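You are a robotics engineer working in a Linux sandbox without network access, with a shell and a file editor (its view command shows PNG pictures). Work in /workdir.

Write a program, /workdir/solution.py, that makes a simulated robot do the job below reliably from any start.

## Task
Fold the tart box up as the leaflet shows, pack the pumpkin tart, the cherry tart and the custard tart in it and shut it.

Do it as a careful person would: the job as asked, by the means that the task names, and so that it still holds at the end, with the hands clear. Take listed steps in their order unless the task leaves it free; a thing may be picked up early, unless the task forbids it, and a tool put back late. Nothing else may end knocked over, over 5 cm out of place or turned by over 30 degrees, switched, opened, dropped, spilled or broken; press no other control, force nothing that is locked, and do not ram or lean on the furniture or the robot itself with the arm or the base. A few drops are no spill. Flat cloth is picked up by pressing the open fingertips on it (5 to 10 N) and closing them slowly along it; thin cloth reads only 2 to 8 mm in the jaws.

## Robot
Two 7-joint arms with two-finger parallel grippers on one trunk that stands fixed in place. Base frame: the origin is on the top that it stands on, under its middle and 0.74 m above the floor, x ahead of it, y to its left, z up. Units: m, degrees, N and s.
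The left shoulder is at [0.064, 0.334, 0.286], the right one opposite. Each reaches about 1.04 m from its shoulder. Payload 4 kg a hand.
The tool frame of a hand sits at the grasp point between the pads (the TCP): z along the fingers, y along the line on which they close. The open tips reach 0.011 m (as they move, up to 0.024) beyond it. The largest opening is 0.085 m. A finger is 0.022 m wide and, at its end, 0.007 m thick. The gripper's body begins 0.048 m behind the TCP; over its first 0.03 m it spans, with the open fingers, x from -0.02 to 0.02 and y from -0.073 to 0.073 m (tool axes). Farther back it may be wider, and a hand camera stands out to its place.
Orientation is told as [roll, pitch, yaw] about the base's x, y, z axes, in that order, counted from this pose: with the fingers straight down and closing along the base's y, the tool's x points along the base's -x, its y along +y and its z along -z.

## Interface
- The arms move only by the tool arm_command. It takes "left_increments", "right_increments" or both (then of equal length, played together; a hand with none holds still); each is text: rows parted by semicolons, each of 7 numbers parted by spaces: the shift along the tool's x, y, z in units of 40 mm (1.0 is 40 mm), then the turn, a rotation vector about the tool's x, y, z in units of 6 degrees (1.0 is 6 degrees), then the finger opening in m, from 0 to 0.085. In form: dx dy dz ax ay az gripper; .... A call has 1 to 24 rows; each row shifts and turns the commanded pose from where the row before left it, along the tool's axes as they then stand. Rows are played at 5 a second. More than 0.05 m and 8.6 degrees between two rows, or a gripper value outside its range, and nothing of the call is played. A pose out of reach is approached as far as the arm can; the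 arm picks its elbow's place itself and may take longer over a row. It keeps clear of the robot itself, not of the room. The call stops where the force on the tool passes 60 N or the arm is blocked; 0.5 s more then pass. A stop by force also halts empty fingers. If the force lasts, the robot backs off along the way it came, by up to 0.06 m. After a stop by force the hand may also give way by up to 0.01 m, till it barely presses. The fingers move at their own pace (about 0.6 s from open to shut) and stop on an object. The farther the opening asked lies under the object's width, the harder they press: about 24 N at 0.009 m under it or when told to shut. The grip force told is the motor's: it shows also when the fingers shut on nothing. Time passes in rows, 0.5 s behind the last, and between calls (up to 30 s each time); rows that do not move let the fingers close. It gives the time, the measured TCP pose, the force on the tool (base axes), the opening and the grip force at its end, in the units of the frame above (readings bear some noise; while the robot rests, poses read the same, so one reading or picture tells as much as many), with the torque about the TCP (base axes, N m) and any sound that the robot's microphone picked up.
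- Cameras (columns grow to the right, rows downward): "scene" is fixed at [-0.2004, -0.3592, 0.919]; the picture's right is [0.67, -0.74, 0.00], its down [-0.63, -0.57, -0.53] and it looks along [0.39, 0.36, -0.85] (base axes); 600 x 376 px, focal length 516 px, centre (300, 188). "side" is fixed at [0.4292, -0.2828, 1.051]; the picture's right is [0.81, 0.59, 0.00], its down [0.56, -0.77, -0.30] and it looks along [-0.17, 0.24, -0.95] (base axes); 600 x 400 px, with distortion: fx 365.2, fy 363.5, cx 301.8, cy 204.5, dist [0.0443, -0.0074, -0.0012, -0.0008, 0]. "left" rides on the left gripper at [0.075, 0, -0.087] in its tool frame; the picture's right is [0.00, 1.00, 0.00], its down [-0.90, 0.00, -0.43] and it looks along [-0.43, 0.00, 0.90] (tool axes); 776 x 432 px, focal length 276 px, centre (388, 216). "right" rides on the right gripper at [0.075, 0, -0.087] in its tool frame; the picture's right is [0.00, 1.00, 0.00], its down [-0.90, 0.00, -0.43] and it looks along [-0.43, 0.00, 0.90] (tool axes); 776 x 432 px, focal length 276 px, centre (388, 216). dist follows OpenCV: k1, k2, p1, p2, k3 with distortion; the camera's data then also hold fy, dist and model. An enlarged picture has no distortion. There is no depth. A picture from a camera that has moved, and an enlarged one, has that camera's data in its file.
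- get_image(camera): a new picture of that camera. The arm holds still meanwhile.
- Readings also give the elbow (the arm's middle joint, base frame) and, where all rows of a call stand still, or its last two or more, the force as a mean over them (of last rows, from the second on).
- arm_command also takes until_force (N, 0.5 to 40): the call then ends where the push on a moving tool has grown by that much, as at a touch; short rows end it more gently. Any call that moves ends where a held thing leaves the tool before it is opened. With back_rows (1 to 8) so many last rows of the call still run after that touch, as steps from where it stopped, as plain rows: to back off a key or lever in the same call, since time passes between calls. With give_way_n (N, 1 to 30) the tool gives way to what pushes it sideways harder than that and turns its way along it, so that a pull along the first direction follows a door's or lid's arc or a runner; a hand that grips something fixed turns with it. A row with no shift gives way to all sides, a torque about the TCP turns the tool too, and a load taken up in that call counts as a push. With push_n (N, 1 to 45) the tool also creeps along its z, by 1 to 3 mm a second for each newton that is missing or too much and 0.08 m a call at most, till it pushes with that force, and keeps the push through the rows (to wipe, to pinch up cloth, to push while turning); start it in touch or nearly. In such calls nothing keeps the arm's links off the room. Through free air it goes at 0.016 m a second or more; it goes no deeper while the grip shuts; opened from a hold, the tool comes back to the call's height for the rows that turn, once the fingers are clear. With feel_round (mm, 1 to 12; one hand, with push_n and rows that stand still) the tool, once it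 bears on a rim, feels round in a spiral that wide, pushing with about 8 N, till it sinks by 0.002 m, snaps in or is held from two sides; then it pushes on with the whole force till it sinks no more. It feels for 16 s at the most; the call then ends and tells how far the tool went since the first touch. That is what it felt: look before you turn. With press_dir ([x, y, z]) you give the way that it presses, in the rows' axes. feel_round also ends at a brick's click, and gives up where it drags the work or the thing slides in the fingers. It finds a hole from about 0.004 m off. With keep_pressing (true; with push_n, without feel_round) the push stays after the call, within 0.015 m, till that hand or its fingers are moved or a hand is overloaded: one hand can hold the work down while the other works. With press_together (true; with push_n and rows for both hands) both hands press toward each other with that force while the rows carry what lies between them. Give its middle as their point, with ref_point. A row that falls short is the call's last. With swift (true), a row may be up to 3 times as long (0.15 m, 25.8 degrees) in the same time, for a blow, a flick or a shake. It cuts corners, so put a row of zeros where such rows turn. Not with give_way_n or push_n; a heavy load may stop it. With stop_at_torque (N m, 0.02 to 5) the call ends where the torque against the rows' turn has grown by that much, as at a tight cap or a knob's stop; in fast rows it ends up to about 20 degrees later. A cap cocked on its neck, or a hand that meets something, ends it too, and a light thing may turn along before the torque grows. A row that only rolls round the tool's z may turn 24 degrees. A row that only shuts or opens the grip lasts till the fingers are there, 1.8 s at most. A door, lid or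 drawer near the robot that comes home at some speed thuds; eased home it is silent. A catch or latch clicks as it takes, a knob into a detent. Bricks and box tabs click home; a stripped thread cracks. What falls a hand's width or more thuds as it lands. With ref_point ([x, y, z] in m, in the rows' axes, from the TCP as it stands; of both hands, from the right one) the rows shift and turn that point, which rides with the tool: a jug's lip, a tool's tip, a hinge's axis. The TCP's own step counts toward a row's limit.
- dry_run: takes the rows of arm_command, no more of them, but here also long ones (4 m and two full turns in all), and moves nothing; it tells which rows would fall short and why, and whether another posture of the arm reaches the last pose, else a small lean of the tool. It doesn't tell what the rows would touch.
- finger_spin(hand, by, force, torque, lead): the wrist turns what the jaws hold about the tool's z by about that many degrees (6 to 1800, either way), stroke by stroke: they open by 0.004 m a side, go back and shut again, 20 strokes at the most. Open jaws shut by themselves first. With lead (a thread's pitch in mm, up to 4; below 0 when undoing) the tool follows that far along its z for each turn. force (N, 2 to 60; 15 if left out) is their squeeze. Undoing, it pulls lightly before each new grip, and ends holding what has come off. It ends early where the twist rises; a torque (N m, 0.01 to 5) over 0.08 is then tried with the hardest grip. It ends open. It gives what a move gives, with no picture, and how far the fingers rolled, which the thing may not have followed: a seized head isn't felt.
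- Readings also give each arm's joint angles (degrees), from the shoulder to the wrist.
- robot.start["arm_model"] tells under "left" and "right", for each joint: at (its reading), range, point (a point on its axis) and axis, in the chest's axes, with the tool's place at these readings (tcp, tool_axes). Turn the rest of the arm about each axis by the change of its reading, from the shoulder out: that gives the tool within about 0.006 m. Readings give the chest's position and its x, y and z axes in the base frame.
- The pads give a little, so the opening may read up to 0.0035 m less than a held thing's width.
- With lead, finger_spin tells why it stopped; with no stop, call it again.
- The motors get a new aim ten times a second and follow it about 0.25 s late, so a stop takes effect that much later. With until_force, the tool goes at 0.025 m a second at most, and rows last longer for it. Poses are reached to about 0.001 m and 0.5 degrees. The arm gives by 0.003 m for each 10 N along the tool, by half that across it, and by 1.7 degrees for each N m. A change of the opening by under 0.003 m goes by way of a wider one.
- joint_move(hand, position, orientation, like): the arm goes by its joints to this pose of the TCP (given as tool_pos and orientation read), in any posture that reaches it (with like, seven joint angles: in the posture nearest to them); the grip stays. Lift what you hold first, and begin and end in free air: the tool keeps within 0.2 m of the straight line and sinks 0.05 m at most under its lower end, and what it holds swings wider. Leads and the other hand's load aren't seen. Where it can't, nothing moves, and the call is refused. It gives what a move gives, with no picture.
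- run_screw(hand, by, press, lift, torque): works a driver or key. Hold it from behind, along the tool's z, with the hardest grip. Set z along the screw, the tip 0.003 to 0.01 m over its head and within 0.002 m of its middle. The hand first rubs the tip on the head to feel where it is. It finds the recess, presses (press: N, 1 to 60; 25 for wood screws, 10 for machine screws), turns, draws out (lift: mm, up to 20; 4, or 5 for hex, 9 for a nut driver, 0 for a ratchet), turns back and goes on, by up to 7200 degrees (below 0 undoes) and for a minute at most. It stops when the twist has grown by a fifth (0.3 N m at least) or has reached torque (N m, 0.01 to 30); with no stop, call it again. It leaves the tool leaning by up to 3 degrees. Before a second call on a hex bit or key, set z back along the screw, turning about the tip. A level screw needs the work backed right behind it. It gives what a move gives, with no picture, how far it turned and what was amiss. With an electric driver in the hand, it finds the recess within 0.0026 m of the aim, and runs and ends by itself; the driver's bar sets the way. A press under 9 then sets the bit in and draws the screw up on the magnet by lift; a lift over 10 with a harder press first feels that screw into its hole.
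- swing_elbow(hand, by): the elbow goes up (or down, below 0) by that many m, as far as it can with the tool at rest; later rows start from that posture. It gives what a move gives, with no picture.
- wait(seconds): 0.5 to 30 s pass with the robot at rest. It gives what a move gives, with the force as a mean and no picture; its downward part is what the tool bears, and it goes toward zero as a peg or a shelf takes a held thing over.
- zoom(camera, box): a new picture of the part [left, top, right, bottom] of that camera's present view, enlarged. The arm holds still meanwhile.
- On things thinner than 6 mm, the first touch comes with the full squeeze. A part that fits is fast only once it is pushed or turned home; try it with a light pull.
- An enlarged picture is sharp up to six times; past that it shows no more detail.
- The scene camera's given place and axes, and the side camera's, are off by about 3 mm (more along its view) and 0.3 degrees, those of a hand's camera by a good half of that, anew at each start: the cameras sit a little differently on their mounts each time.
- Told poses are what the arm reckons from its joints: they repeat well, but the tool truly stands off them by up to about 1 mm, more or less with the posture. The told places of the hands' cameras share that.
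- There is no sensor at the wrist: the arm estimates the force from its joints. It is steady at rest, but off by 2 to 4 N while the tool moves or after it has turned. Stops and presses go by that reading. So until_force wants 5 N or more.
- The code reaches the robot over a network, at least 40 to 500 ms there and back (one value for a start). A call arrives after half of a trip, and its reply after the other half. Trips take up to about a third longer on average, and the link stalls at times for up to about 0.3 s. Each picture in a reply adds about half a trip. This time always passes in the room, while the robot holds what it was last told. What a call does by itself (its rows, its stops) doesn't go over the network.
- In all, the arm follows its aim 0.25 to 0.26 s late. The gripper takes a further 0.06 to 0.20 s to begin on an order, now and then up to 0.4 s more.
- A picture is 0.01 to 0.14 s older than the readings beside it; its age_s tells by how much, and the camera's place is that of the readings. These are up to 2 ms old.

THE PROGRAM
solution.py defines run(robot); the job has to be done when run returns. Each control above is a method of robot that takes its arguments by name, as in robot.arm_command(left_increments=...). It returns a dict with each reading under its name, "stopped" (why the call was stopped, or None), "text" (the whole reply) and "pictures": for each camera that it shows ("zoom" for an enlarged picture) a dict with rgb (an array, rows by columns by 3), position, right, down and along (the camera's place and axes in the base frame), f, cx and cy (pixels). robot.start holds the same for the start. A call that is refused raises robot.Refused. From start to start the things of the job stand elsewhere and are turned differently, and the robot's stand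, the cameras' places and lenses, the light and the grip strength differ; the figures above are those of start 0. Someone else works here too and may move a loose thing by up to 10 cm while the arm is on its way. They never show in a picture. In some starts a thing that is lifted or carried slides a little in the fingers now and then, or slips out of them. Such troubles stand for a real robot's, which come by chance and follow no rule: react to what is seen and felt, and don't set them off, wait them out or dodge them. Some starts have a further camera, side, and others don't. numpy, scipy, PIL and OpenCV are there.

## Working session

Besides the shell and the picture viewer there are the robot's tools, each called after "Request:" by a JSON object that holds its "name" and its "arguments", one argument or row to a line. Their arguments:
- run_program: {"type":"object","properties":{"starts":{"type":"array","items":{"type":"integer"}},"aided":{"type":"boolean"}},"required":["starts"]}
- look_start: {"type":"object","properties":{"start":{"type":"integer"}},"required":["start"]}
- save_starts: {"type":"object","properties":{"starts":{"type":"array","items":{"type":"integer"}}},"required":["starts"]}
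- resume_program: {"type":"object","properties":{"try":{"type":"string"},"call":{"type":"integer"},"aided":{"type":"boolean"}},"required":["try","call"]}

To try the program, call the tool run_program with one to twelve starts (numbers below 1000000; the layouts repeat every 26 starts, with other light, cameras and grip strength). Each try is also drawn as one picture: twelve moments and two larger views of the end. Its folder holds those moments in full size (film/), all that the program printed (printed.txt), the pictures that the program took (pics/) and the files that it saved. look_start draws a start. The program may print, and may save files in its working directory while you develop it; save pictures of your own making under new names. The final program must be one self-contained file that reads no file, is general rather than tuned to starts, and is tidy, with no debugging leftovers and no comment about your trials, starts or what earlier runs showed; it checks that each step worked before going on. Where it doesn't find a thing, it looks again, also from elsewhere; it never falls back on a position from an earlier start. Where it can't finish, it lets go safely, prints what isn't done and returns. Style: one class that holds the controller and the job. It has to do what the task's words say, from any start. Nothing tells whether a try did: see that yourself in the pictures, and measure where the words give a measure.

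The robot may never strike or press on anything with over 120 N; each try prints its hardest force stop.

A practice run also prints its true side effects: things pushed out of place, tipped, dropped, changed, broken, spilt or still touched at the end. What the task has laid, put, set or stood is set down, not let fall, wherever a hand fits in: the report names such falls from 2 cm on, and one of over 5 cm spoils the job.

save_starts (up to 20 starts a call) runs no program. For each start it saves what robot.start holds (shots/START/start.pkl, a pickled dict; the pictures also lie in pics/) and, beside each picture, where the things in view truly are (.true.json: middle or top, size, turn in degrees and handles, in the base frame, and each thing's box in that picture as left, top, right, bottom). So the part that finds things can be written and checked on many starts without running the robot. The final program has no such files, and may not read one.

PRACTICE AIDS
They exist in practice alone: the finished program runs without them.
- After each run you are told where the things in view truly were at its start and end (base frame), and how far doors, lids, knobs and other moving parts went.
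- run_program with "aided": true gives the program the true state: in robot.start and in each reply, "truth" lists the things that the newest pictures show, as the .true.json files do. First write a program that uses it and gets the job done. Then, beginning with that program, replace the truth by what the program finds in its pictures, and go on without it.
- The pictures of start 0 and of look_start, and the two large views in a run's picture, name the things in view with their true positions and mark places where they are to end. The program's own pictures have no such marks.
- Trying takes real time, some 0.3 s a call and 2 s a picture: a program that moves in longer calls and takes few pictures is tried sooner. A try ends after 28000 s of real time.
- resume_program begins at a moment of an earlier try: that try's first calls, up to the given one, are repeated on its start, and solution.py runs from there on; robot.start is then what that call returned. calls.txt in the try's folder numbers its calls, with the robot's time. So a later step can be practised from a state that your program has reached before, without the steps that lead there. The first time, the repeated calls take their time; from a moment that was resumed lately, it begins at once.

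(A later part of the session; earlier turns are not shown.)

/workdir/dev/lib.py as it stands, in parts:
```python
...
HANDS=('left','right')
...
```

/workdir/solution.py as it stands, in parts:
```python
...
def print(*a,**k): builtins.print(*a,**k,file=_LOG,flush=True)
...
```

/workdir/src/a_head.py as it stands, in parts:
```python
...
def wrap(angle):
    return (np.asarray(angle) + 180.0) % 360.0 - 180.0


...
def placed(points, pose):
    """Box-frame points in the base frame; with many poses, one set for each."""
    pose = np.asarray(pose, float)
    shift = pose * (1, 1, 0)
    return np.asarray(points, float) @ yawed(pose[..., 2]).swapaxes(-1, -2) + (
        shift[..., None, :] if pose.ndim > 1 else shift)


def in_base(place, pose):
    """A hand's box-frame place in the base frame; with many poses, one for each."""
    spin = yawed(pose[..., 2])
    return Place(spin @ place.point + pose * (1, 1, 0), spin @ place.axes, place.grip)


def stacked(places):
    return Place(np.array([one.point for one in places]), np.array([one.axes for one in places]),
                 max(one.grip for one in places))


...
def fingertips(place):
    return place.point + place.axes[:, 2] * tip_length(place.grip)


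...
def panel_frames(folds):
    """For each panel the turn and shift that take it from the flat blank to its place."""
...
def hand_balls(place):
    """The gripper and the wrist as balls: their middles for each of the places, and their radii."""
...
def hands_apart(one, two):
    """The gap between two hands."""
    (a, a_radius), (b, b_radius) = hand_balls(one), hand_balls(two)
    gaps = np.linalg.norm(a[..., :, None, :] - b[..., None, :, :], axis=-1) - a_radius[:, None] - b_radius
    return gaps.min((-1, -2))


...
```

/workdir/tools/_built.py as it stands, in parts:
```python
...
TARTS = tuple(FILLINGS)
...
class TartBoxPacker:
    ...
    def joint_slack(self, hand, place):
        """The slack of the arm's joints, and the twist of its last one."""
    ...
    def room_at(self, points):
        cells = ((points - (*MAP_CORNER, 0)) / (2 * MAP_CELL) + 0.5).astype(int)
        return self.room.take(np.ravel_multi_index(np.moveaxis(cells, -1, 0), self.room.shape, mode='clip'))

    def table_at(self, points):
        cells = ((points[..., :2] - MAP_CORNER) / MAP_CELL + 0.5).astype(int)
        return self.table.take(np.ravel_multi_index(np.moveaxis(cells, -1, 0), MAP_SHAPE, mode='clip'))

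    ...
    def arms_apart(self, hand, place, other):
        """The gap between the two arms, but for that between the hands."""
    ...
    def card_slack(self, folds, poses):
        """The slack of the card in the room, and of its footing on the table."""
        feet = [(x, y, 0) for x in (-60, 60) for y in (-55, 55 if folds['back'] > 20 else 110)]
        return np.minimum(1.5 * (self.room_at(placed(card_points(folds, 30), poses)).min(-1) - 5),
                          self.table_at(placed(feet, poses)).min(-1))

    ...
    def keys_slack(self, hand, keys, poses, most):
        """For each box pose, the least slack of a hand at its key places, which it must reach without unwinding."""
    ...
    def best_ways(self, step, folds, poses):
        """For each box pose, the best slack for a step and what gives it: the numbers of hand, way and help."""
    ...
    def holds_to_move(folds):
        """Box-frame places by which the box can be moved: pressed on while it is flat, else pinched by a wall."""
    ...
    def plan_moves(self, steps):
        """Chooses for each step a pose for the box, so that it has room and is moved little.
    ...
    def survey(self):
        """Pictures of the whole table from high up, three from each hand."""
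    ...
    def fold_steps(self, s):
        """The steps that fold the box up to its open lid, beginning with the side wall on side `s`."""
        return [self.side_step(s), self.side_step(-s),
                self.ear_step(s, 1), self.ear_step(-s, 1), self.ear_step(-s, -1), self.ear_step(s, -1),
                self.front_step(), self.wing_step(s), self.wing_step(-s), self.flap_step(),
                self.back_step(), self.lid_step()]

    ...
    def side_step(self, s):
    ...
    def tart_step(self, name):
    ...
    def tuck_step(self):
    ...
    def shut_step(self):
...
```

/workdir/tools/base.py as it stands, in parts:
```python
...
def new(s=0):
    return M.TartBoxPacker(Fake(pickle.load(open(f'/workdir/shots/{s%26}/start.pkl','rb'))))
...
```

```bash
cd /workdir; cat src/e_look.py tools/base.py tools/t_plan.py tools/last.sh
```

```text
    # ================================================================ looking

    def survey(self):
        """Pictures of the whole table from high up, three from each hand."""
        rounds, views = {}, []
        for hand, side in zip(HANDS, (1, -1)):
            places = [tips_at(x, side * y, 335, side * facing, -lean * heading(side * facing)[:2])
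                      for x, y, facing, lean in ((325, 160, 90, 0.08), (360, 150, 0, 0.25), (340, 160, -90, 0.25))]
            rounds[hand] = places[::-1] if self.reading(hand, 'joint angles')[6] > -25 else places
        if self.room is None:
            first, second = sorted(HANDS, key=lambda hand: self.aim[hand].point @ self.shoulder[hand])
            try:
                self.jump(first, rounds[first][0])
            except self.robot.Refused:
                first, second = second, first
                self.jump(first, rounds[first][0])
            self.jump(second, rounds[second][0])
        else:
            self.travel({hand: rounds[hand][0] for hand in HANDS})
        for stop in range(3):
            self.move({hand: [rounds[hand][stop]] for hand in HANDS})
            views += [self.snap(hand) for hand in HANDS]
        self.resync(*HANDS)
        return views

    def view_of(self, point, avoid=()):
        """Brings a hand over a point and takes a picture; `avoid` lists camera places that were used before."""
        choices = []
        for hand, angle, radius, height, facing in itertools.product(
                HANDS, range(0, 360, 45), (40, 110, 190), (200, 320), (-50, 0, 50)):
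            place = tips_at(*(point + radius * heading(angle))[:2], height, angle + facing)
            lens = place.point + place.axes @ (75, 0, -87)
            if self.hand_slack(hand, place) > 8 and all(np.linalg.norm(lens - used) > 130 for used in avoid):
                choices.append((radius + abs(height - 320) / 2 + abs(abs(facing) - 50) / 2, hand, place))
        if not choices:
            raise Trouble('no camera can be brought there')
        _, hand, place = min(choices, key=lambda choice: choice[0])
        self.travel_alone(hand, [place])
        return self.snap(hand)

    def find_box(self, views, centre, half, yaws):
        """The best fit of the box, folded as it is, within `half` of `centre`."""
        slack = {name: 3.0 if self.folds[name] > 10 else 0.5 for name in CREASES}
        return max((self.fit_box(views, pose, self.folds, slack, (8, 5, 3, 2))
                    for pose in self.search_box(views, self.folds, centre, np.array(half), yaws)),
                   key=lambda fit: fit[2])

    def find_tarts(self, views, names, centre=(250, 0), half=(400, 720)):
        """The middles of the named tarts' tops, as far as the views show them."""
        found, merits = {}, {}
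        for view in views:
            lens = self.camera(view)[0]
            for name, point, merit in self.spot_tarts(view, centre, half, BOARD_HEIGHT + TART_TOP):
                merit += unit(lens - point)[2]
                if name in names and merit > merits.get(name, 0):
                    height = self.height_under(point) + TART_TOP
                    found[name], merits[name] = lens + (point - lens) * (height - lens[2]) / (point - lens)[2], merit
        return found

    def height_under(self, point):
        """The height of what a tart at this point stands on: the board, the card or the table."""
        if self.board is None or outside_by(BOARD_OUTLINE, in_box(point, self.board)) < 0:
            return BOARD_HEIGHT
        return CARD if outside_by(PANELS['floor'][1], in_box(point, self.pose)) < 0 else 0.0

    def chart(self, views):
        """Finds the tarts and their board in the views, and maps the room round them."""
        self.tarts = self.find_tarts(views, TARTS)
        if self.tarts:
            points, normals = along_outline(BOARD_OUTLINE, 5.0)
            self.board = self.sweep(views, points + UP * BOARD_HEIGHT, bearing(normals),
                                    np.median(list(self.tarts.values()), 0)[:2], np.array([100, 100]),
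                                    np.arange(-90, 90, 3.0))[0]
        self.chart_table(views)
        self.chart_room()

    def take_stock(self):
        """Finds the flat blank and the tarts, and learns the cameras' errors and the room."""
        for _ in range(2):
            views = self.survey()
            self.pose, _, agreement, _ = self.find_box(views, (250, 0), (260, 440), np.arange(-180, 180, 2.5))
            if agreement > 0.7:
                break
        else:
            raise Trouble('the blank was not found')
        self.learn_tint(views, self.pose)
        self.pose = self.fit_box(views, self.pose, self.folds, dict.fromkeys(CREASES, 0.3), (4, 3, 2, 2, 1.5), True)[0]
        self.chart(views)
        for turn_number in range(4):
            if len(self.tarts) == len(TARTS) and all(self.free_at(tart, 75) for tart in self.tarts.values()):
                break
            spot = np.mean(list(self.tarts.values()), 0) if self.tarts else (220, 480 * (-1) ** turn_number, 0)
            views.append(self.view_of(np.array(spot), [view.origin for view in views[6:]]))
            self.chart(views)

    def free_at(self, point, radius):
        return self.free[near_points([point], radius)].all()

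    def look(self, *worked):
        """Finds the box and its folds again; gives how far the box lies from where it was thought to be."""
        views = [self.snap(hand) for hand in HANDS]
        before = self.pose
        self.pose, self.folds = self.see_box(views, worked)
        return self.distance(before, self.pose)

    @staticmethod
    def distance(one, two):
        return np.linalg.norm((one - two)[:2]) + 2.5 * abs(wrap(one[2] - two[2]))

    def see_box(self, views, worked):
        slack = {name: 30.0 if name in worked else 3.0 if self.folds[name] > 10 else 1.0 for name in CREASES}
        return self.fit_box(views, self.pose, self.folds, slack, (6, 4, 3, 2, 1.5))[:2]

# offline harness: builds the class from src parts
import pickle,numpy as np,glob,time,cv2
from PIL import Image
np.set_printoptions(precision=2,suppress=True,linewidth=200)
def source(parts=None):
    fs=sorted(glob.glob('/workdir/src/[a-y]_*.py')); return ''.join(open(f).read() for f in fs)
open('/workdir/tools/_built.py','w').write(source())
from _built import *
import _built as M
class Fake:
    def __init__(s,start): s.start=start
    class Refused(Exception): pass
def new(s=0):
    return M.TartBoxPacker(Fake(pickle.load(open(f'/workdir/shots/{s%26}/start.pkl','rb'))))
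def views_of(P,raw):
    out=[]
    for v in raw:
        if v['cam'] in HANDS: P.state.update(v['r']); out.append(P.to_view(v['cam'],v))
    return out
def true_pose(T):
    b=T['tart box']; A=[];Bq=[]
    for n,l in (('left side',(-84,0)),('right side',(84,0)),('front wall',(0,-76.5)),('back wall',(0,76.5))):
        if n in T and T[n]['at']==b['at']: A.append(l); Bq.append(np.array(T[n]['pivot'][:2])*1000)
    A=np.array(A+[(0,0)],float); Bq=np.array(Bq+[np.array(b['centre'][:2])*1000]); a=np.radians(b['yaw']); A0=A-A.mean(0); B0=Bq-Bq.mean(0)
    r=A0@np.array([[np.cos(a),np.sin(a)],[-np.sin(a),np.cos(a)]]); a+=(r[:,0]*B0[:,1]-r[:,1]*B0[:,0]).sum()/((A0**2).sum()+3400)
    c=Bq.mean(0)-A.mean(0)@np.array([[np.cos(a),np.sin(a)],[-np.sin(a),np.cos(a)]])
    return np.array([*c,np.degrees(a)])
def overlay(P,v,pose,folds,reach=2,k=1):
    im=(cv2.cvtColor(v.colour,cv2.COLOR_Lab2RGB)*255).clip(0,255).astype(np.uint8); im[v.clear==0]//=2; im[v.clear==0,2]+=50
    im=cv2.resize(im,None,fx=k,fy=k,interpolation=cv2.INTER_CUBIC); e=P.edges_in(v,pose,folds)
    if len(e.index):
        off,st=P.match_edges(v,e,reach)
        for p,o,s,sc in zip(e.pixel,off,st,e.scale):
            cv2.circle(im,tuple(np.round(((p+.5)*k-.5)*8).astype(int)),8,(0,200,0) if s>.15 and abs(o/sc)<.6+.6/sc else (255,0,0),-1,cv2.LINE_AA,3)
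    return im
from base import *
import sys
ims=[]
for s in (0,1,4,5,7,8,19,22,25):
    D=pickle.load(open(f'/workdir/runs/045_start{s}/survey.pkl','rb')); P=new(s); V=views_of(P,D['views']); T=D['T']; t=time.time()
    P.pose=P.fit_box(V,true_pose(T),P.folds,{n:.3 for n in CREASES},(4,3,2,2,1.5),True)[0]; P.chart(V); t1=time.time()
    b=T.get('tart board'); 
    print(s,list(P.tarts),P.board,b and (b['centre'],b['yaw']),'%.1f'%(t1-t))
    pickle.dump({k:getattr(P,k) for k in ('pose','board','tarts','free','table','room')},open(f'/workdir/data/map{s}.pkl','wb'))
    L=[P.from_above(v,v.colour,0) for v in V]; m=sum(a*k[...,None] for a,k in L)/(sum(k for a,k in L)[...,None]+1e-3)
    im=cv2.cvtColor(m.astype(np.float32),cv2.COLOR_Lab2RGB)*255
    im[~P.free]*=(1,.4,.4); im[P.free&(P.table<0)]*=(.4,.4,1); im[np.repeat(np.repeat(P.room[:,:,3]<0,2,0),2,1)&P.free]*=(.4,1,.4)
    ims.append(im[::-1,::-1].astype(np.uint8))
Image.fromarray(np.vstack([np.hstack(ims[i:i+3]) for i in (0,3,6)])).save('/workdir/pics/m.png')
#!/bin/bash
cd /workdir; R=$(ls -d runs/* | sort -t/ -k2 -n | tail -1); ln -sfn $R last; echo $R; cat $R/log.txt | cut -c1-${1:-330}
```

```bash
cd /workdir
cat > tools/t_feas.py <<'E'
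from base import *
import sys,itertools
def load(s):
    P=new(s); P.__dict__.update(pickle.load(open(f'/workdir/data/map{s}.pkl','rb'))); return P
def allsteps(P,side): return P.fold_steps(side)+[P.tart_step(n) for n in TARTS]+[P.tuck_step(),P.shut_step()]
if __name__=='__main__':
  P=load(0)
  for st in allsteps(P,1):
    g=[round(float(min(hands_apart(stacked(w.keys),k).min() for k in keys))) for w in st.ways for keys in w.helps]
    print(st.name,len(st.ways),g[:30])
  for s in map(int,sys.argv[1:]):
    P=load(s); steps=allsteps(P,1)
    poses=np.stack(np.meshgrid(np.arange(0,540,18.),np.arange(-420,420,18.),np.arange(36)*10.,indexing='ij'),-1).reshape(-1,3)
    folds=dict(P.folds); out=[]
    t=time.time()
    for st in steps:
        ok=P.card_slack(folds,poses)>0
        b,c=P.best_ways(st,folds,poses[ok]); folds={**folds,**st.folds}
        out.append(f'{st.name[4:14]}:{(b>0).sum()}/{(b>10).sum()}/{b.max():.0f}')
    print(s,P.pose,'%.1fs'%(time.time()-t),' '.join(out))
E
cd tools; python t_feas.py 0 1 7 2>&1 | tail -30
```

```text
the right side wall 3 [10, 15, 15, 10, 15, 15, 10, 15, 15]
the left side wall 3 [10, 15, 15, 10, 15, 15, 10, 15, 15]
the right back ear 5 [36, 34, 39, 5, 1, -14, -16, -18, -11, 38, 41, 37, 7, 2, -3, -15, -31, -9, 27, 36, 29, 15, 5, 6, -2, -11, -15, 25, 29, 21]
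the left back ear 5 [38, 37, 41, 7, -3, 2, -15, -9, -31, 36, 39, 34, 5, -14, 1, -16, -11, -18, 27, 29, 36, 15, 6, 5, -2, -15, -11, 25, 21, 29]
the left front ear 5 [36, 34, 39, 5, 1, -14, -16, -18, -11, 38, 41, 37, 7, 2, -3, -15, -31, -9, 27, 36, 29, 15, 5, 6, -2, -11, -15, 25, 29, 21]
the right front ear 5 [38, 37, 41, 7, -3, 2, -15, -9, -31, 36, 39, 34, 5, -14, 1, -16, -11, -18, 27, 29, 36, 15, 6, 5, -2, -15, -11, 25, 21, 29]
the front wall 4 [5, 6, 1, 5, 6, 1, 5, 1, 6, 5, 1, 6]
the right wing 1 [17, 22, 22]
the left wing 1 [17, 22, 22]
the flap 1 [-6, -2, -2, 10, 7, 7]
the back wall 2 [-23, -23, -23, -1, -1, -1, 13, 13, 13, 32, 32, 32, -23, -23, -23, -1, -1, -1, 13, 13, 13, 32, 32, 32]
the lid 1 [23]
the pumpkin tart 10 []
the cherry tart 10 []
the custard tart 10 []
the wings 2 [67, 67]
the lid shut 8 []
0 [212.36  99.88  54.42] 17.8s right side:2172/844/25 left side :2322/1002/25 right back:2492/1354/25 left back :2640/1173/25 left front:2485/1007/25 right fron:2496/1021/25 front wall:1466/537/18 right wing:1512/889/25 left wing:1294/776/25 flap:1264/541/25 back wall:288/18/16 lid:1818/1018/25 pumpkin ta:8773/7343/25 cherry tar:8776/7341/25 custard ta:8752/7343/25 wings:745/359/25 lid shut:10257/8488/25
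1 [ 123.22  177.3  -169.25] 17.7s right side:2418/613/25 left side :2089/637/25 right back:2284/825/25 left back :2372/917/25 left front:2374/615/25 right fron:2653/808/25 front wall:1819/567/18 right wing:1497/779/25 left wing:1706/933/25 flap:2075/853/25 back wall:322/38/21 lid:1033/362/25 pumpkin ta:12902/10889/20 cherry tar:12843/10786/20 custard ta:12256/0/8 wings:127/27/25 lid shut:17585/15322/25
7 [ 113.62  178.38 -131.45] 11.4s right side:227/0/6 left side :137/0/6 right back:162/10/23 left back :213/24/25 left front:268/11/25 right fron:239/5/13 front wall:357/49/18 right wing:69/12/22 left wing:145/45/20 flap:339/138/25 back wall:74/8/15 lid:308/97/25 pumpkin ta:4042/2972/20 cherry tar:4032/2942/25 custard ta:3558/2485/20 wings:6/0/7 lid shut:7006/5398/25
```

```bash
cd /workdir/tools; cat > t_feas2.py <<'E'
from t_feas import *
for s in map(int,sys.argv[1:]):
    P=load(s)
    for side in (1,-1):
        steps=allsteps(P,side); t=time.time(); P.stations={}
        total,moves=P.plan_moves(steps)
        folds=dict(P.folds); out=[]; last=P.pose
        for st in steps:
            p=P.stations[st.name]; b,c=P.best_ways(st,folds,p[None]); folds={**folds,**st.folds}
            out.append((f'\n      -> ({p[0]:.0f},{p[1]:.0f},{wrap(p[2]):.0f}) ' if np.any(p!=last) else '')+f'{st.name[4:14]}:{b[0]:.0f}{"LR"[c[0,0]]}'); last=p
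        print(s,side,P.pose,'%.1fs total %.1f'%(time.time()-t,total),[(h,fingertips(k)[:2].round(),len(r)) for h,k,r in moves],' '.join(out))
E
(python t_feas2.py 0 1 > /tmp/a.txt 2>&1 &  python t_feas2.py 7 4 >/tmp/b.txt 2>&1; wait); cat /tmp/a.txt /tmp/b.txt | cut -c1-220
```

```text
0 1 [212.36  99.88  54.42] 15.1s total 20.1 [('right', array([  0., 160.]), 7)] 
      -> (320,64,54) right side:25L 
      -> (356,46,74) left side :25R right back:25L left back :22R left front:25R right fron:25L 
      -> (356,208,164) front wall:18L right wing:25L left wing:25R 
      -> (374,190,174) flap:18R back wall:10R 
      -> (356,46,174) lid:25R pumpkin ta:25L cherry tar:25L custard ta:25L wings:24R lid shut:25L
0 -1 [212.36  99.88  54.42] 15.0s total 23.1 [] 
      -> (212,100,54) left side :2R 
      -> (302,82,-56) right side:20R left back :25L right back:25R right fron:22R left front:20R front wall:18R 
      -> (122,154,-96) left wing:20L right wing:24R flap:25L 
      -> (356,118,4) back wall:8L lid:25L pumpkin ta:25L cherry tar:25L custard ta:25L wings:24L lid shut:25L
1 1 [ 123.22  177.3  -169.25] 21.2s total 22.4 [('right', array([  0., 160.]), 9)] 
      -> (249,87,-169) right side:21R left side :25L right back:25R 
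      -> (249,-39,171) left back :25R left front:24L right fron:21L 
      -> (339,15,161) front wall:16L right wing:25L left wing:25R 
      -> (357,123,171) flap:23R back wall:21R lid:18R pumpkin ta:20L 
      -> (231,87,21) cherry tar:20L custard ta:8L wings:24L lid shut:25L
1 -1 [ 123.22  177.3  -169.25] 20.2s total 22.8 [('right', array([  0., 160.]), 9)] 
      -> (249,123,-169) left side :25L right side:21R left back :16L right back:20R 
      -> (285,-3,-169) right fron:25L left front:25L 
      -> (339,15,161) front wall:16L left wing:25R right wing:25L 
      -> (357,123,171) flap:23R back wall:21R lid:18R pumpkin ta:20L 
      -> (231,87,21) cherry tar:20L custard ta:8L wings:24L lid shut:25L
7 1 [ 113.62  178.38 -131.45] 10.6s total 1000054.5 [] right side:0L 
      -> (204,88,49) left side :6R 
      -> (168,106,119) right back:22R 
      -> (312,196,109) left back :24R 
      -> (150,106,129) left front:25L 
      -> (276,178,99) right fron:8L front wall:18L 
      -> (186,250,-141) right wing:13R left wing:12L 
      -> (348,178,139) flap:12R 
      -> (366,178,129) back wall:13R lid:12R pumpkin ta:20L cherry tar:15R custard ta:20L 
      -> (240,142,29) wings:4L lid shut:25L
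7 -1 [ 113.62  178.38 -131.45] 10.1s total 1000060.8 [] 
      -> (150,214,-131) left side :0L 
      -> (150,142,159) right side:6R 
      -> (312,196,109) left back :24R 
      -> (168,106,119) right back:22R 
      -> (222,124,79) right fron:13L 
      -> (168,106,119) left front:16L front wall:7L 
      -> (186,250,-141) left wing:12L right wing:13R 
      -> (348,178,139) flap:12R 
      -> (366,178,129) back wall:13R lid:12R pumpkin ta:20L cherry tar:15R custard ta:20L 
      -> (240,142,29) wings:4L lid shut:25L
4 1 [ 182.35 -108.86  132.06] 18.8s total 28.8 [('right', array([  0., -50.]), 7)] 
      -> (254,-1,132) right side:11L left side :19R 
      -> (236,53,-158) right back:22R left back :24L left front:11L right fron:22R 
      -> (200,35,-128) front wall:18R 
      -> (164,89,-168) right wing:23L left wing:23R 
      -> (2,161,-98) flap:13L back wall:13R lid:13R 
      -> (200,71,-178) pumpkin ta:13R cherry tar:25L custard ta:25L wings:25L lid shut:25R
4 -1 [ 182.35 -108.86  132.06] 17.8s total 28.1 [('right', array([  0., -50.]), 7)] 
      -> (254,-1,132) left side :19R right side:11L 
      -> (236,71,-158) left back :24L right back:24R right fron:24R 
      -> (254,107,162) left front:25L front wall:13L 
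      -> (164,89,-168) left wing:23R right wing:23L 
      -> (2,161,-98) flap:13L back wall:13R lid:13R 
      -> (200,71,-178) pumpkin ta:13R cherry tar:25L custard ta:25L wings:25L lid shut:25R
```

```bash
cd /workdir/tools; cat > draw.py <<'E'
from t_feas import *
def drawmap(P,poses=(),folds=None,k=2):
    im=np.full(MAP_SHAPE+(3,),235,np.uint8); im[~P.free]=(220,120,120); im[P.free&(P.table<0)]=(150,150,230)
    im[np.repeat(np.repeat(P.room[:,:,3]<0,2,0),2,1)&P.free]=(120,200,120)
    im=cv2.resize(im,None,fx=k,fy=k,interpolation=cv2.INTER_NEAREST)
    px=lambda p:np.round(((p[...,:2]-MAP_CORNER)/MAP_CELL*k)[...,::-1]).astype(np.int32)
    for h in HANDS: cv2.circle(im,tuple(px(P.shoulder[h]).tolist()),int(46/3*k),(0,0,0),1)
    cv2.circle(im,tuple(px(np.zeros(2)).tolist()),int(44/3*k),(0,0,0),1)
    cols=[(0,0,0),(200,0,0),(0,120,0),(0,0,220),(200,120,0),(160,0,160),(0,150,150)]*3
    for pose,c in zip(poses,cols):
        fr=panel_frames(folds or P.folds)
        for n,(_,cs) in PANELS.items():
            q=np.array([(x,y,0.) for x,y in cs])@fr[n][0].T+fr[n][1]
            cv2.polylines(im,[px(placed(q,pose))],True,c,1,cv2.LINE_AA)
    return im[::-1,::-1]
if __name__=='__main__':
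    P=load(7); Image.fromarray(drawmap(P,[P.pose,np.array([204,88,49.]),np.array([150,142,159.])])).save('/workdir/pics/m.png')
    print(P.card_slack(P.folds,P.pose))
    for h in HANDS: print(h,[(tuple(fingertips(k)[:2].round()),round(float(P.keys_slack(h,[k],P.pose[None],25)[0]))) for k in P.holds_to_move(P.folds) if P.keys_slack(h,[k],P.pose[None],25)[0]>0])
E
python draw.py | sed 's/np.float64//g'
```

```text
6.0
left [(((0.0), (160.0)), 25), (((0.0), (160.0)), 25), (((0.0), (160.0)), 25), (((0.0), (230.0)), 25), (((0.0), (160.0)), 25), (((0.0), (230.0)), 24)]
right [(((-55.0), (0.0)), 1), (((0.0), (50.0)), 4), (((0.0), (160.0)), 22), (((0.0), (0.0)), 25), (((55.0), (0.0)), 25), (((-55.0), (0.0)), 25), (((0.0), (-50.0)), 5), (((0.0), (50.0)), 25), (((0.0), (160.0)), 25), (((0.0), (0.0)), 12), (((55.0), (0.0)), 25), (((-55.0), (0.0)), 4), (((0.0), (50.0)), 25), (((0.0), (160.0)), 25), (((0.0), (230.0)), 25), (((0.0), (0.0)), 25), (((55.0), (0.0)), 25), (((-55.0), (0.0)), 17), (((0.0), (-50.0)), 5), (((0.0), (50.0)), 25), (((0.0), (160.0)), 25), (((0.0), (230.0)), 24)]
```

View /workdir/pics/m.png

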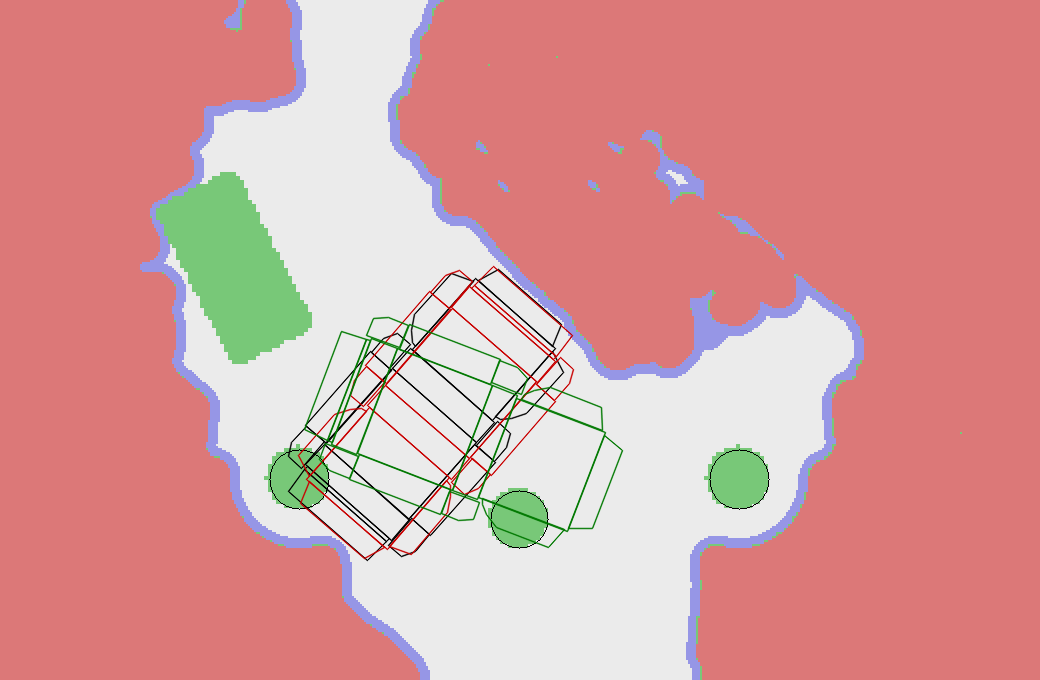

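```bash
cd /workdir; ls shots/7 shots/7/pics; cat tools/mos.py; python - <<'E'
import json,glob
f=sorted(glob.glob('/workdir/shots/7/pics/*scene*.true.json'))[0]
d=json.load(open(f)); d=d if isinstance(d,list) else d.get('things',d)
for t in d:
    if 'tart box ' not in t.get('name',''): print({k:v for k,v in t.items() if k in('name','centre','middle','top','size','yaw','turn')})
E
cd tools; python - <<'E'
from base import *
D=pickle.load(open('/workdir/runs/045_start7/survey.pkl','rb'))
ims=[np.asarray(v['rgb']) for v in D['views'] if v['cam'] in HANDS]
Image.fromarray(np.vstack([np.hstack(ims[i:i+2]) for i in (0,2,4)])).save('/workdir/pics/m.png')
E
```

```text
shots/7:
pics
start.pkl

shots/7/pics:
000_left.json
000_left.png
000_left.true.json
000_right.json
000_right.png
000_right.true.json
000_scene.json
000_scene.png
000_scene.true.json
000_side.json
000_side.png
000_side.true.json
import sys
from PIL import Image
n=int(sys.argv[1]); fs=sys.argv[2:]; ims=[Image.open(f if f.endswith('.png') else '/workdir/last/'+f+'.png') for f in fs]
w=min(ims[0].size[0],1800//n); h=int(w*ims[0].size[1]/ims[0].size[0]); M=Image.new('RGB',(n*w,-(-len(ims)//n)*h))
for i,m in enumerate(ims): m.thumbnail((w,h)); M.paste(m,(i%n*w,i//n*h))
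M.save('/workdir/pics/m.png')
{'name': 'tart box', 'centre': [0.114, 0.179, 0.002], 'size': [0.168, 0.153, 0.003], 'yaw': -132.0}
{'name': 'pumpkin tart', 'centre': [0.299, 0.386, 0.019], 'size': [0.053, 0.053, 0.018], 'yaw': -63.0}
{'name': 'cherry tart', 'centre': [0.375, 0.425, 0.019], 'size': [0.053, 0.053, 0.018], 'yaw': -63.0}
{'name': 'custard tart', 'centre': [0.452, 0.464, 0.019], 'size': [0.053, 0.053, 0.018], 'yaw': -63.0}
{'name': 'tart board', 'centre': [0.375, 0.425, 0.005], 'size': [0.13, 0.26, 0.01], 'yaw': -63.0}
```

View /workdir/pics/m.png

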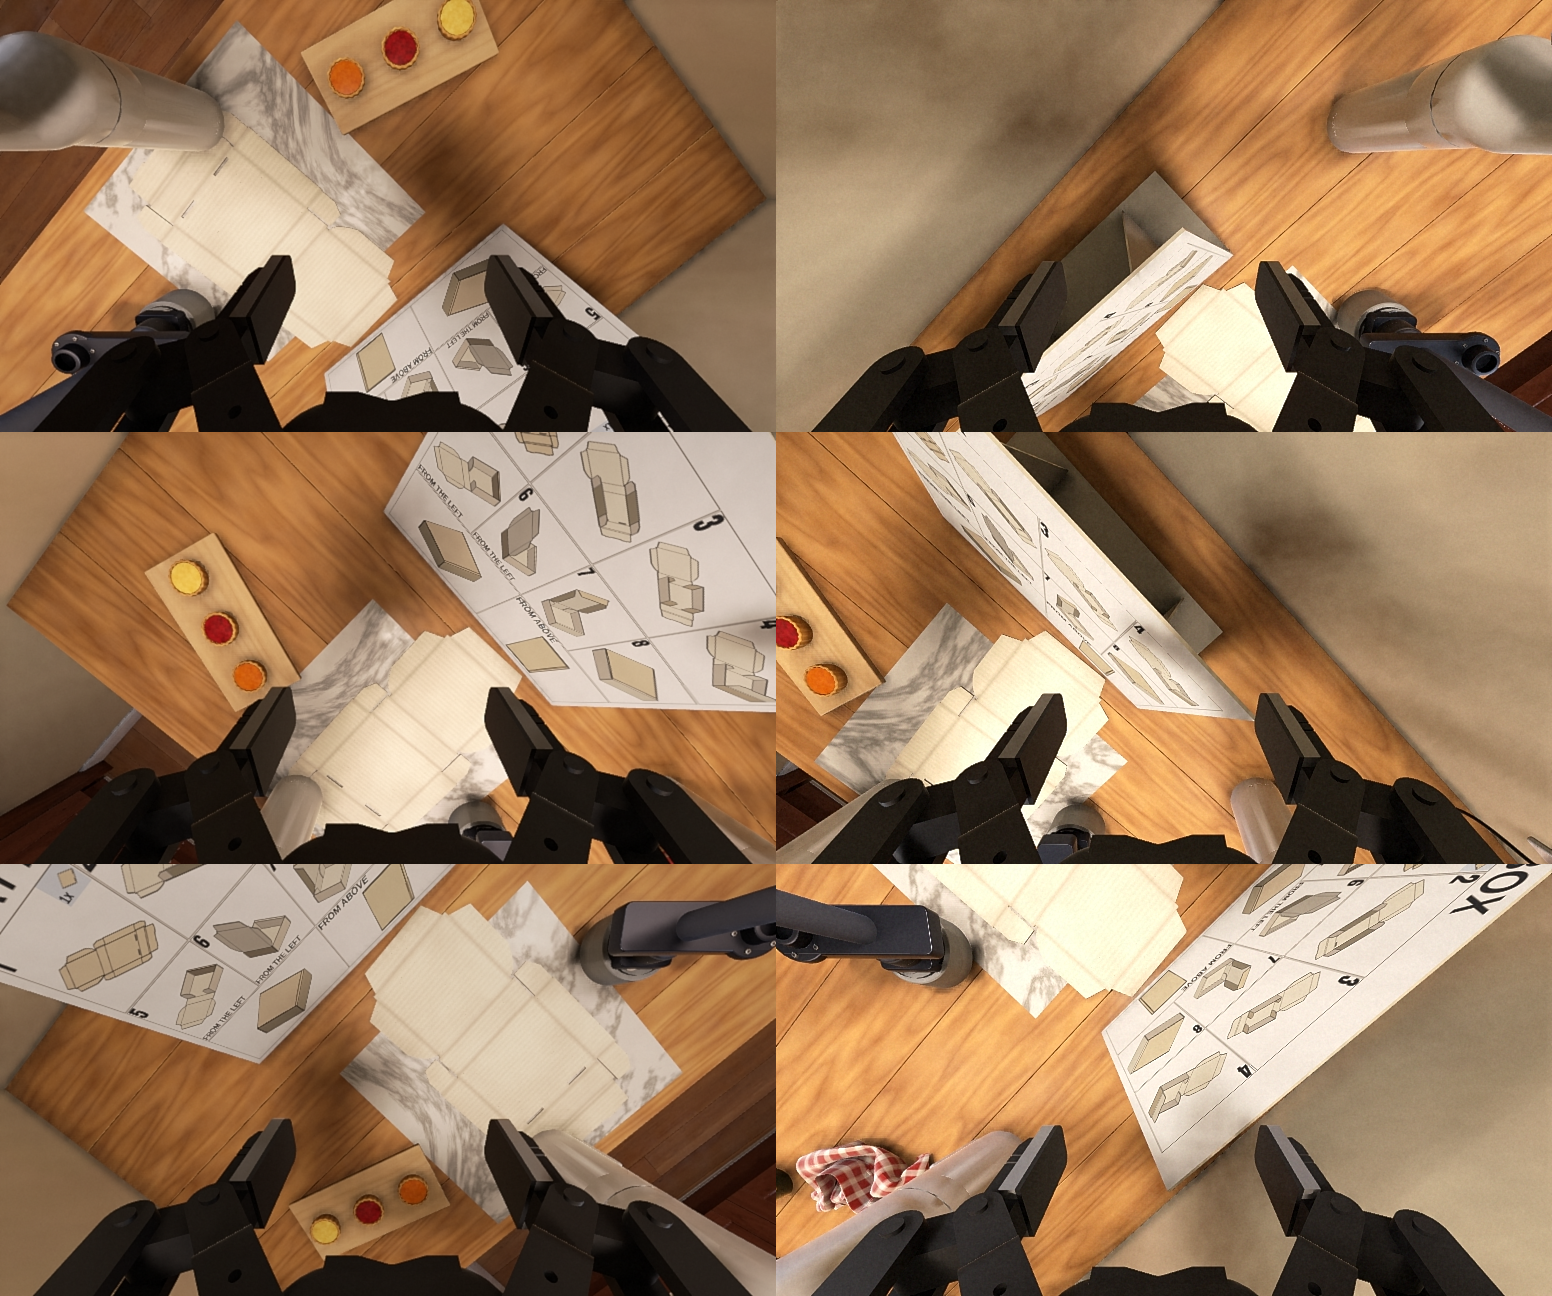

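```bash
cd /workdir/tools; cat > t_why.py <<'E'
from t_feas import *
def why(P,st,folds,pose,n=4):
    rows=[]
    for hand,(w,way) in itertools.product(HANDS,enumerate(st.ways)):
        for k,keys in enumerate(way.helps or [None]):
            c={'card':float(min(P.card_slack(folds,pose),P.card_slack({**folds,**st.folds},pose)))}
            for tag,h,ks in (('w',hand,way.keys),('h',OTHER[hand],keys or [])):
                for i,key in enumerate(ks):
                    pl=in_base(key,pose); m,r=hand_balls(pl)
                    c[f'{tag}{i}joint']=float(P.joint_slack(h,pl)[0]); c[f'{tag}{i}room']=float((P.room_at(m)-r).min()-2)
                    if fingertips(key)[2]<8: c[f'{tag}{i}table']=float(P.table_at(pl.point))
            if keys: c['arms']=float(min(P.arms_apart(hand,in_base(key,pose),in_base(keys[-1],pose)) for key in way.keys))
            rows.append((sum(min(v,5) for v in c.values())-5*len(c),hand,w,k,{a:round(b) for a,b in c.items() if b<8}))
    return sorted(rows,key=lambda r:-r[0])[:n]
if __name__=='__main__':
    P=load(int(sys.argv[1]))
    for side in (1,-1):
        st=P.side_step(side); R=[]
        for x in np.arange(100,330,25.):
            for y in np.arange(50,350,25.):
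                p=np.array([x,y,P.pose[2]])
                if P.card_slack(P.folds,p)>-25: R.append((why(P,st,P.folds,p,1)[0],x,y))
        for r in sorted(R,key=lambda r:-r[0][0])[:6]: print(side,r[1:],r[0][1:])
E
python t_why.py 7 | sed 's/np.float64//g' | cut -c1-250
```

```text
1 ((175.0), (225.0)) ('right', 2, 0, {'card': -3, 'w1room': -7, 'h0joint': -17, 'h1joint': -44})
1 ((150.0), (175.0)) ('left', 2, 0, {'card': -23, 'w0room': 7, 'w1room': -22, 'w2joint': 1, 'arms': -42})
1 ((175.0), (250.0)) ('right', 2, 0, {'card': -16, 'h0joint': -25, 'h1joint': -54})
1 ((150.0), (200.0)) ('left', 2, 0, {'card': -3, 'w1room': -28, 'w2joint': -22, 'arms': -44})
1 ((125.0), (175.0)) ('left', 2, 0, {'card': 1, 'w0room': -15, 'w1room': -37, 'w2joint': -5, 'w2room': 6, 'arms': -40})
1 ((150.0), (250.0)) ('right', 2, 0, {'card': 6, 'w1room': 4, 'h0joint': -45, 'h1joint': -76})
-1 ((125.0), (150.0)) ('right', 2, 1, {'card': -23, 'h1joint': 7, 'arms': -41})
-1 ((175.0), (225.0)) ('left', 2, 0, {'card': -3, 'w1joint': -9, 'w1room': -16, 'w2joint': -36})
-1 ((100.0), (150.0)) ('right', 2, 2, {'card': -30, 'h1joint': 3, 'h1room': 0, 'arms': -38})
-1 ((150.0), (175.0)) ('right', 2, 0, {'card': -23, 'h1joint': -9, 'arms': -46})
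-1 ((150.0), (200.0)) ('left', 2, 0, {'card': -3, 'w0joint': -5, 'w1joint': -29, 'w2joint': -46})
-1 ((125.0), (175.0)) ('right', 2, 0, {'card': -30, 'h0joint': 8, 'h1joint': -16, 'h1room': 7, 'arms': -43})
```

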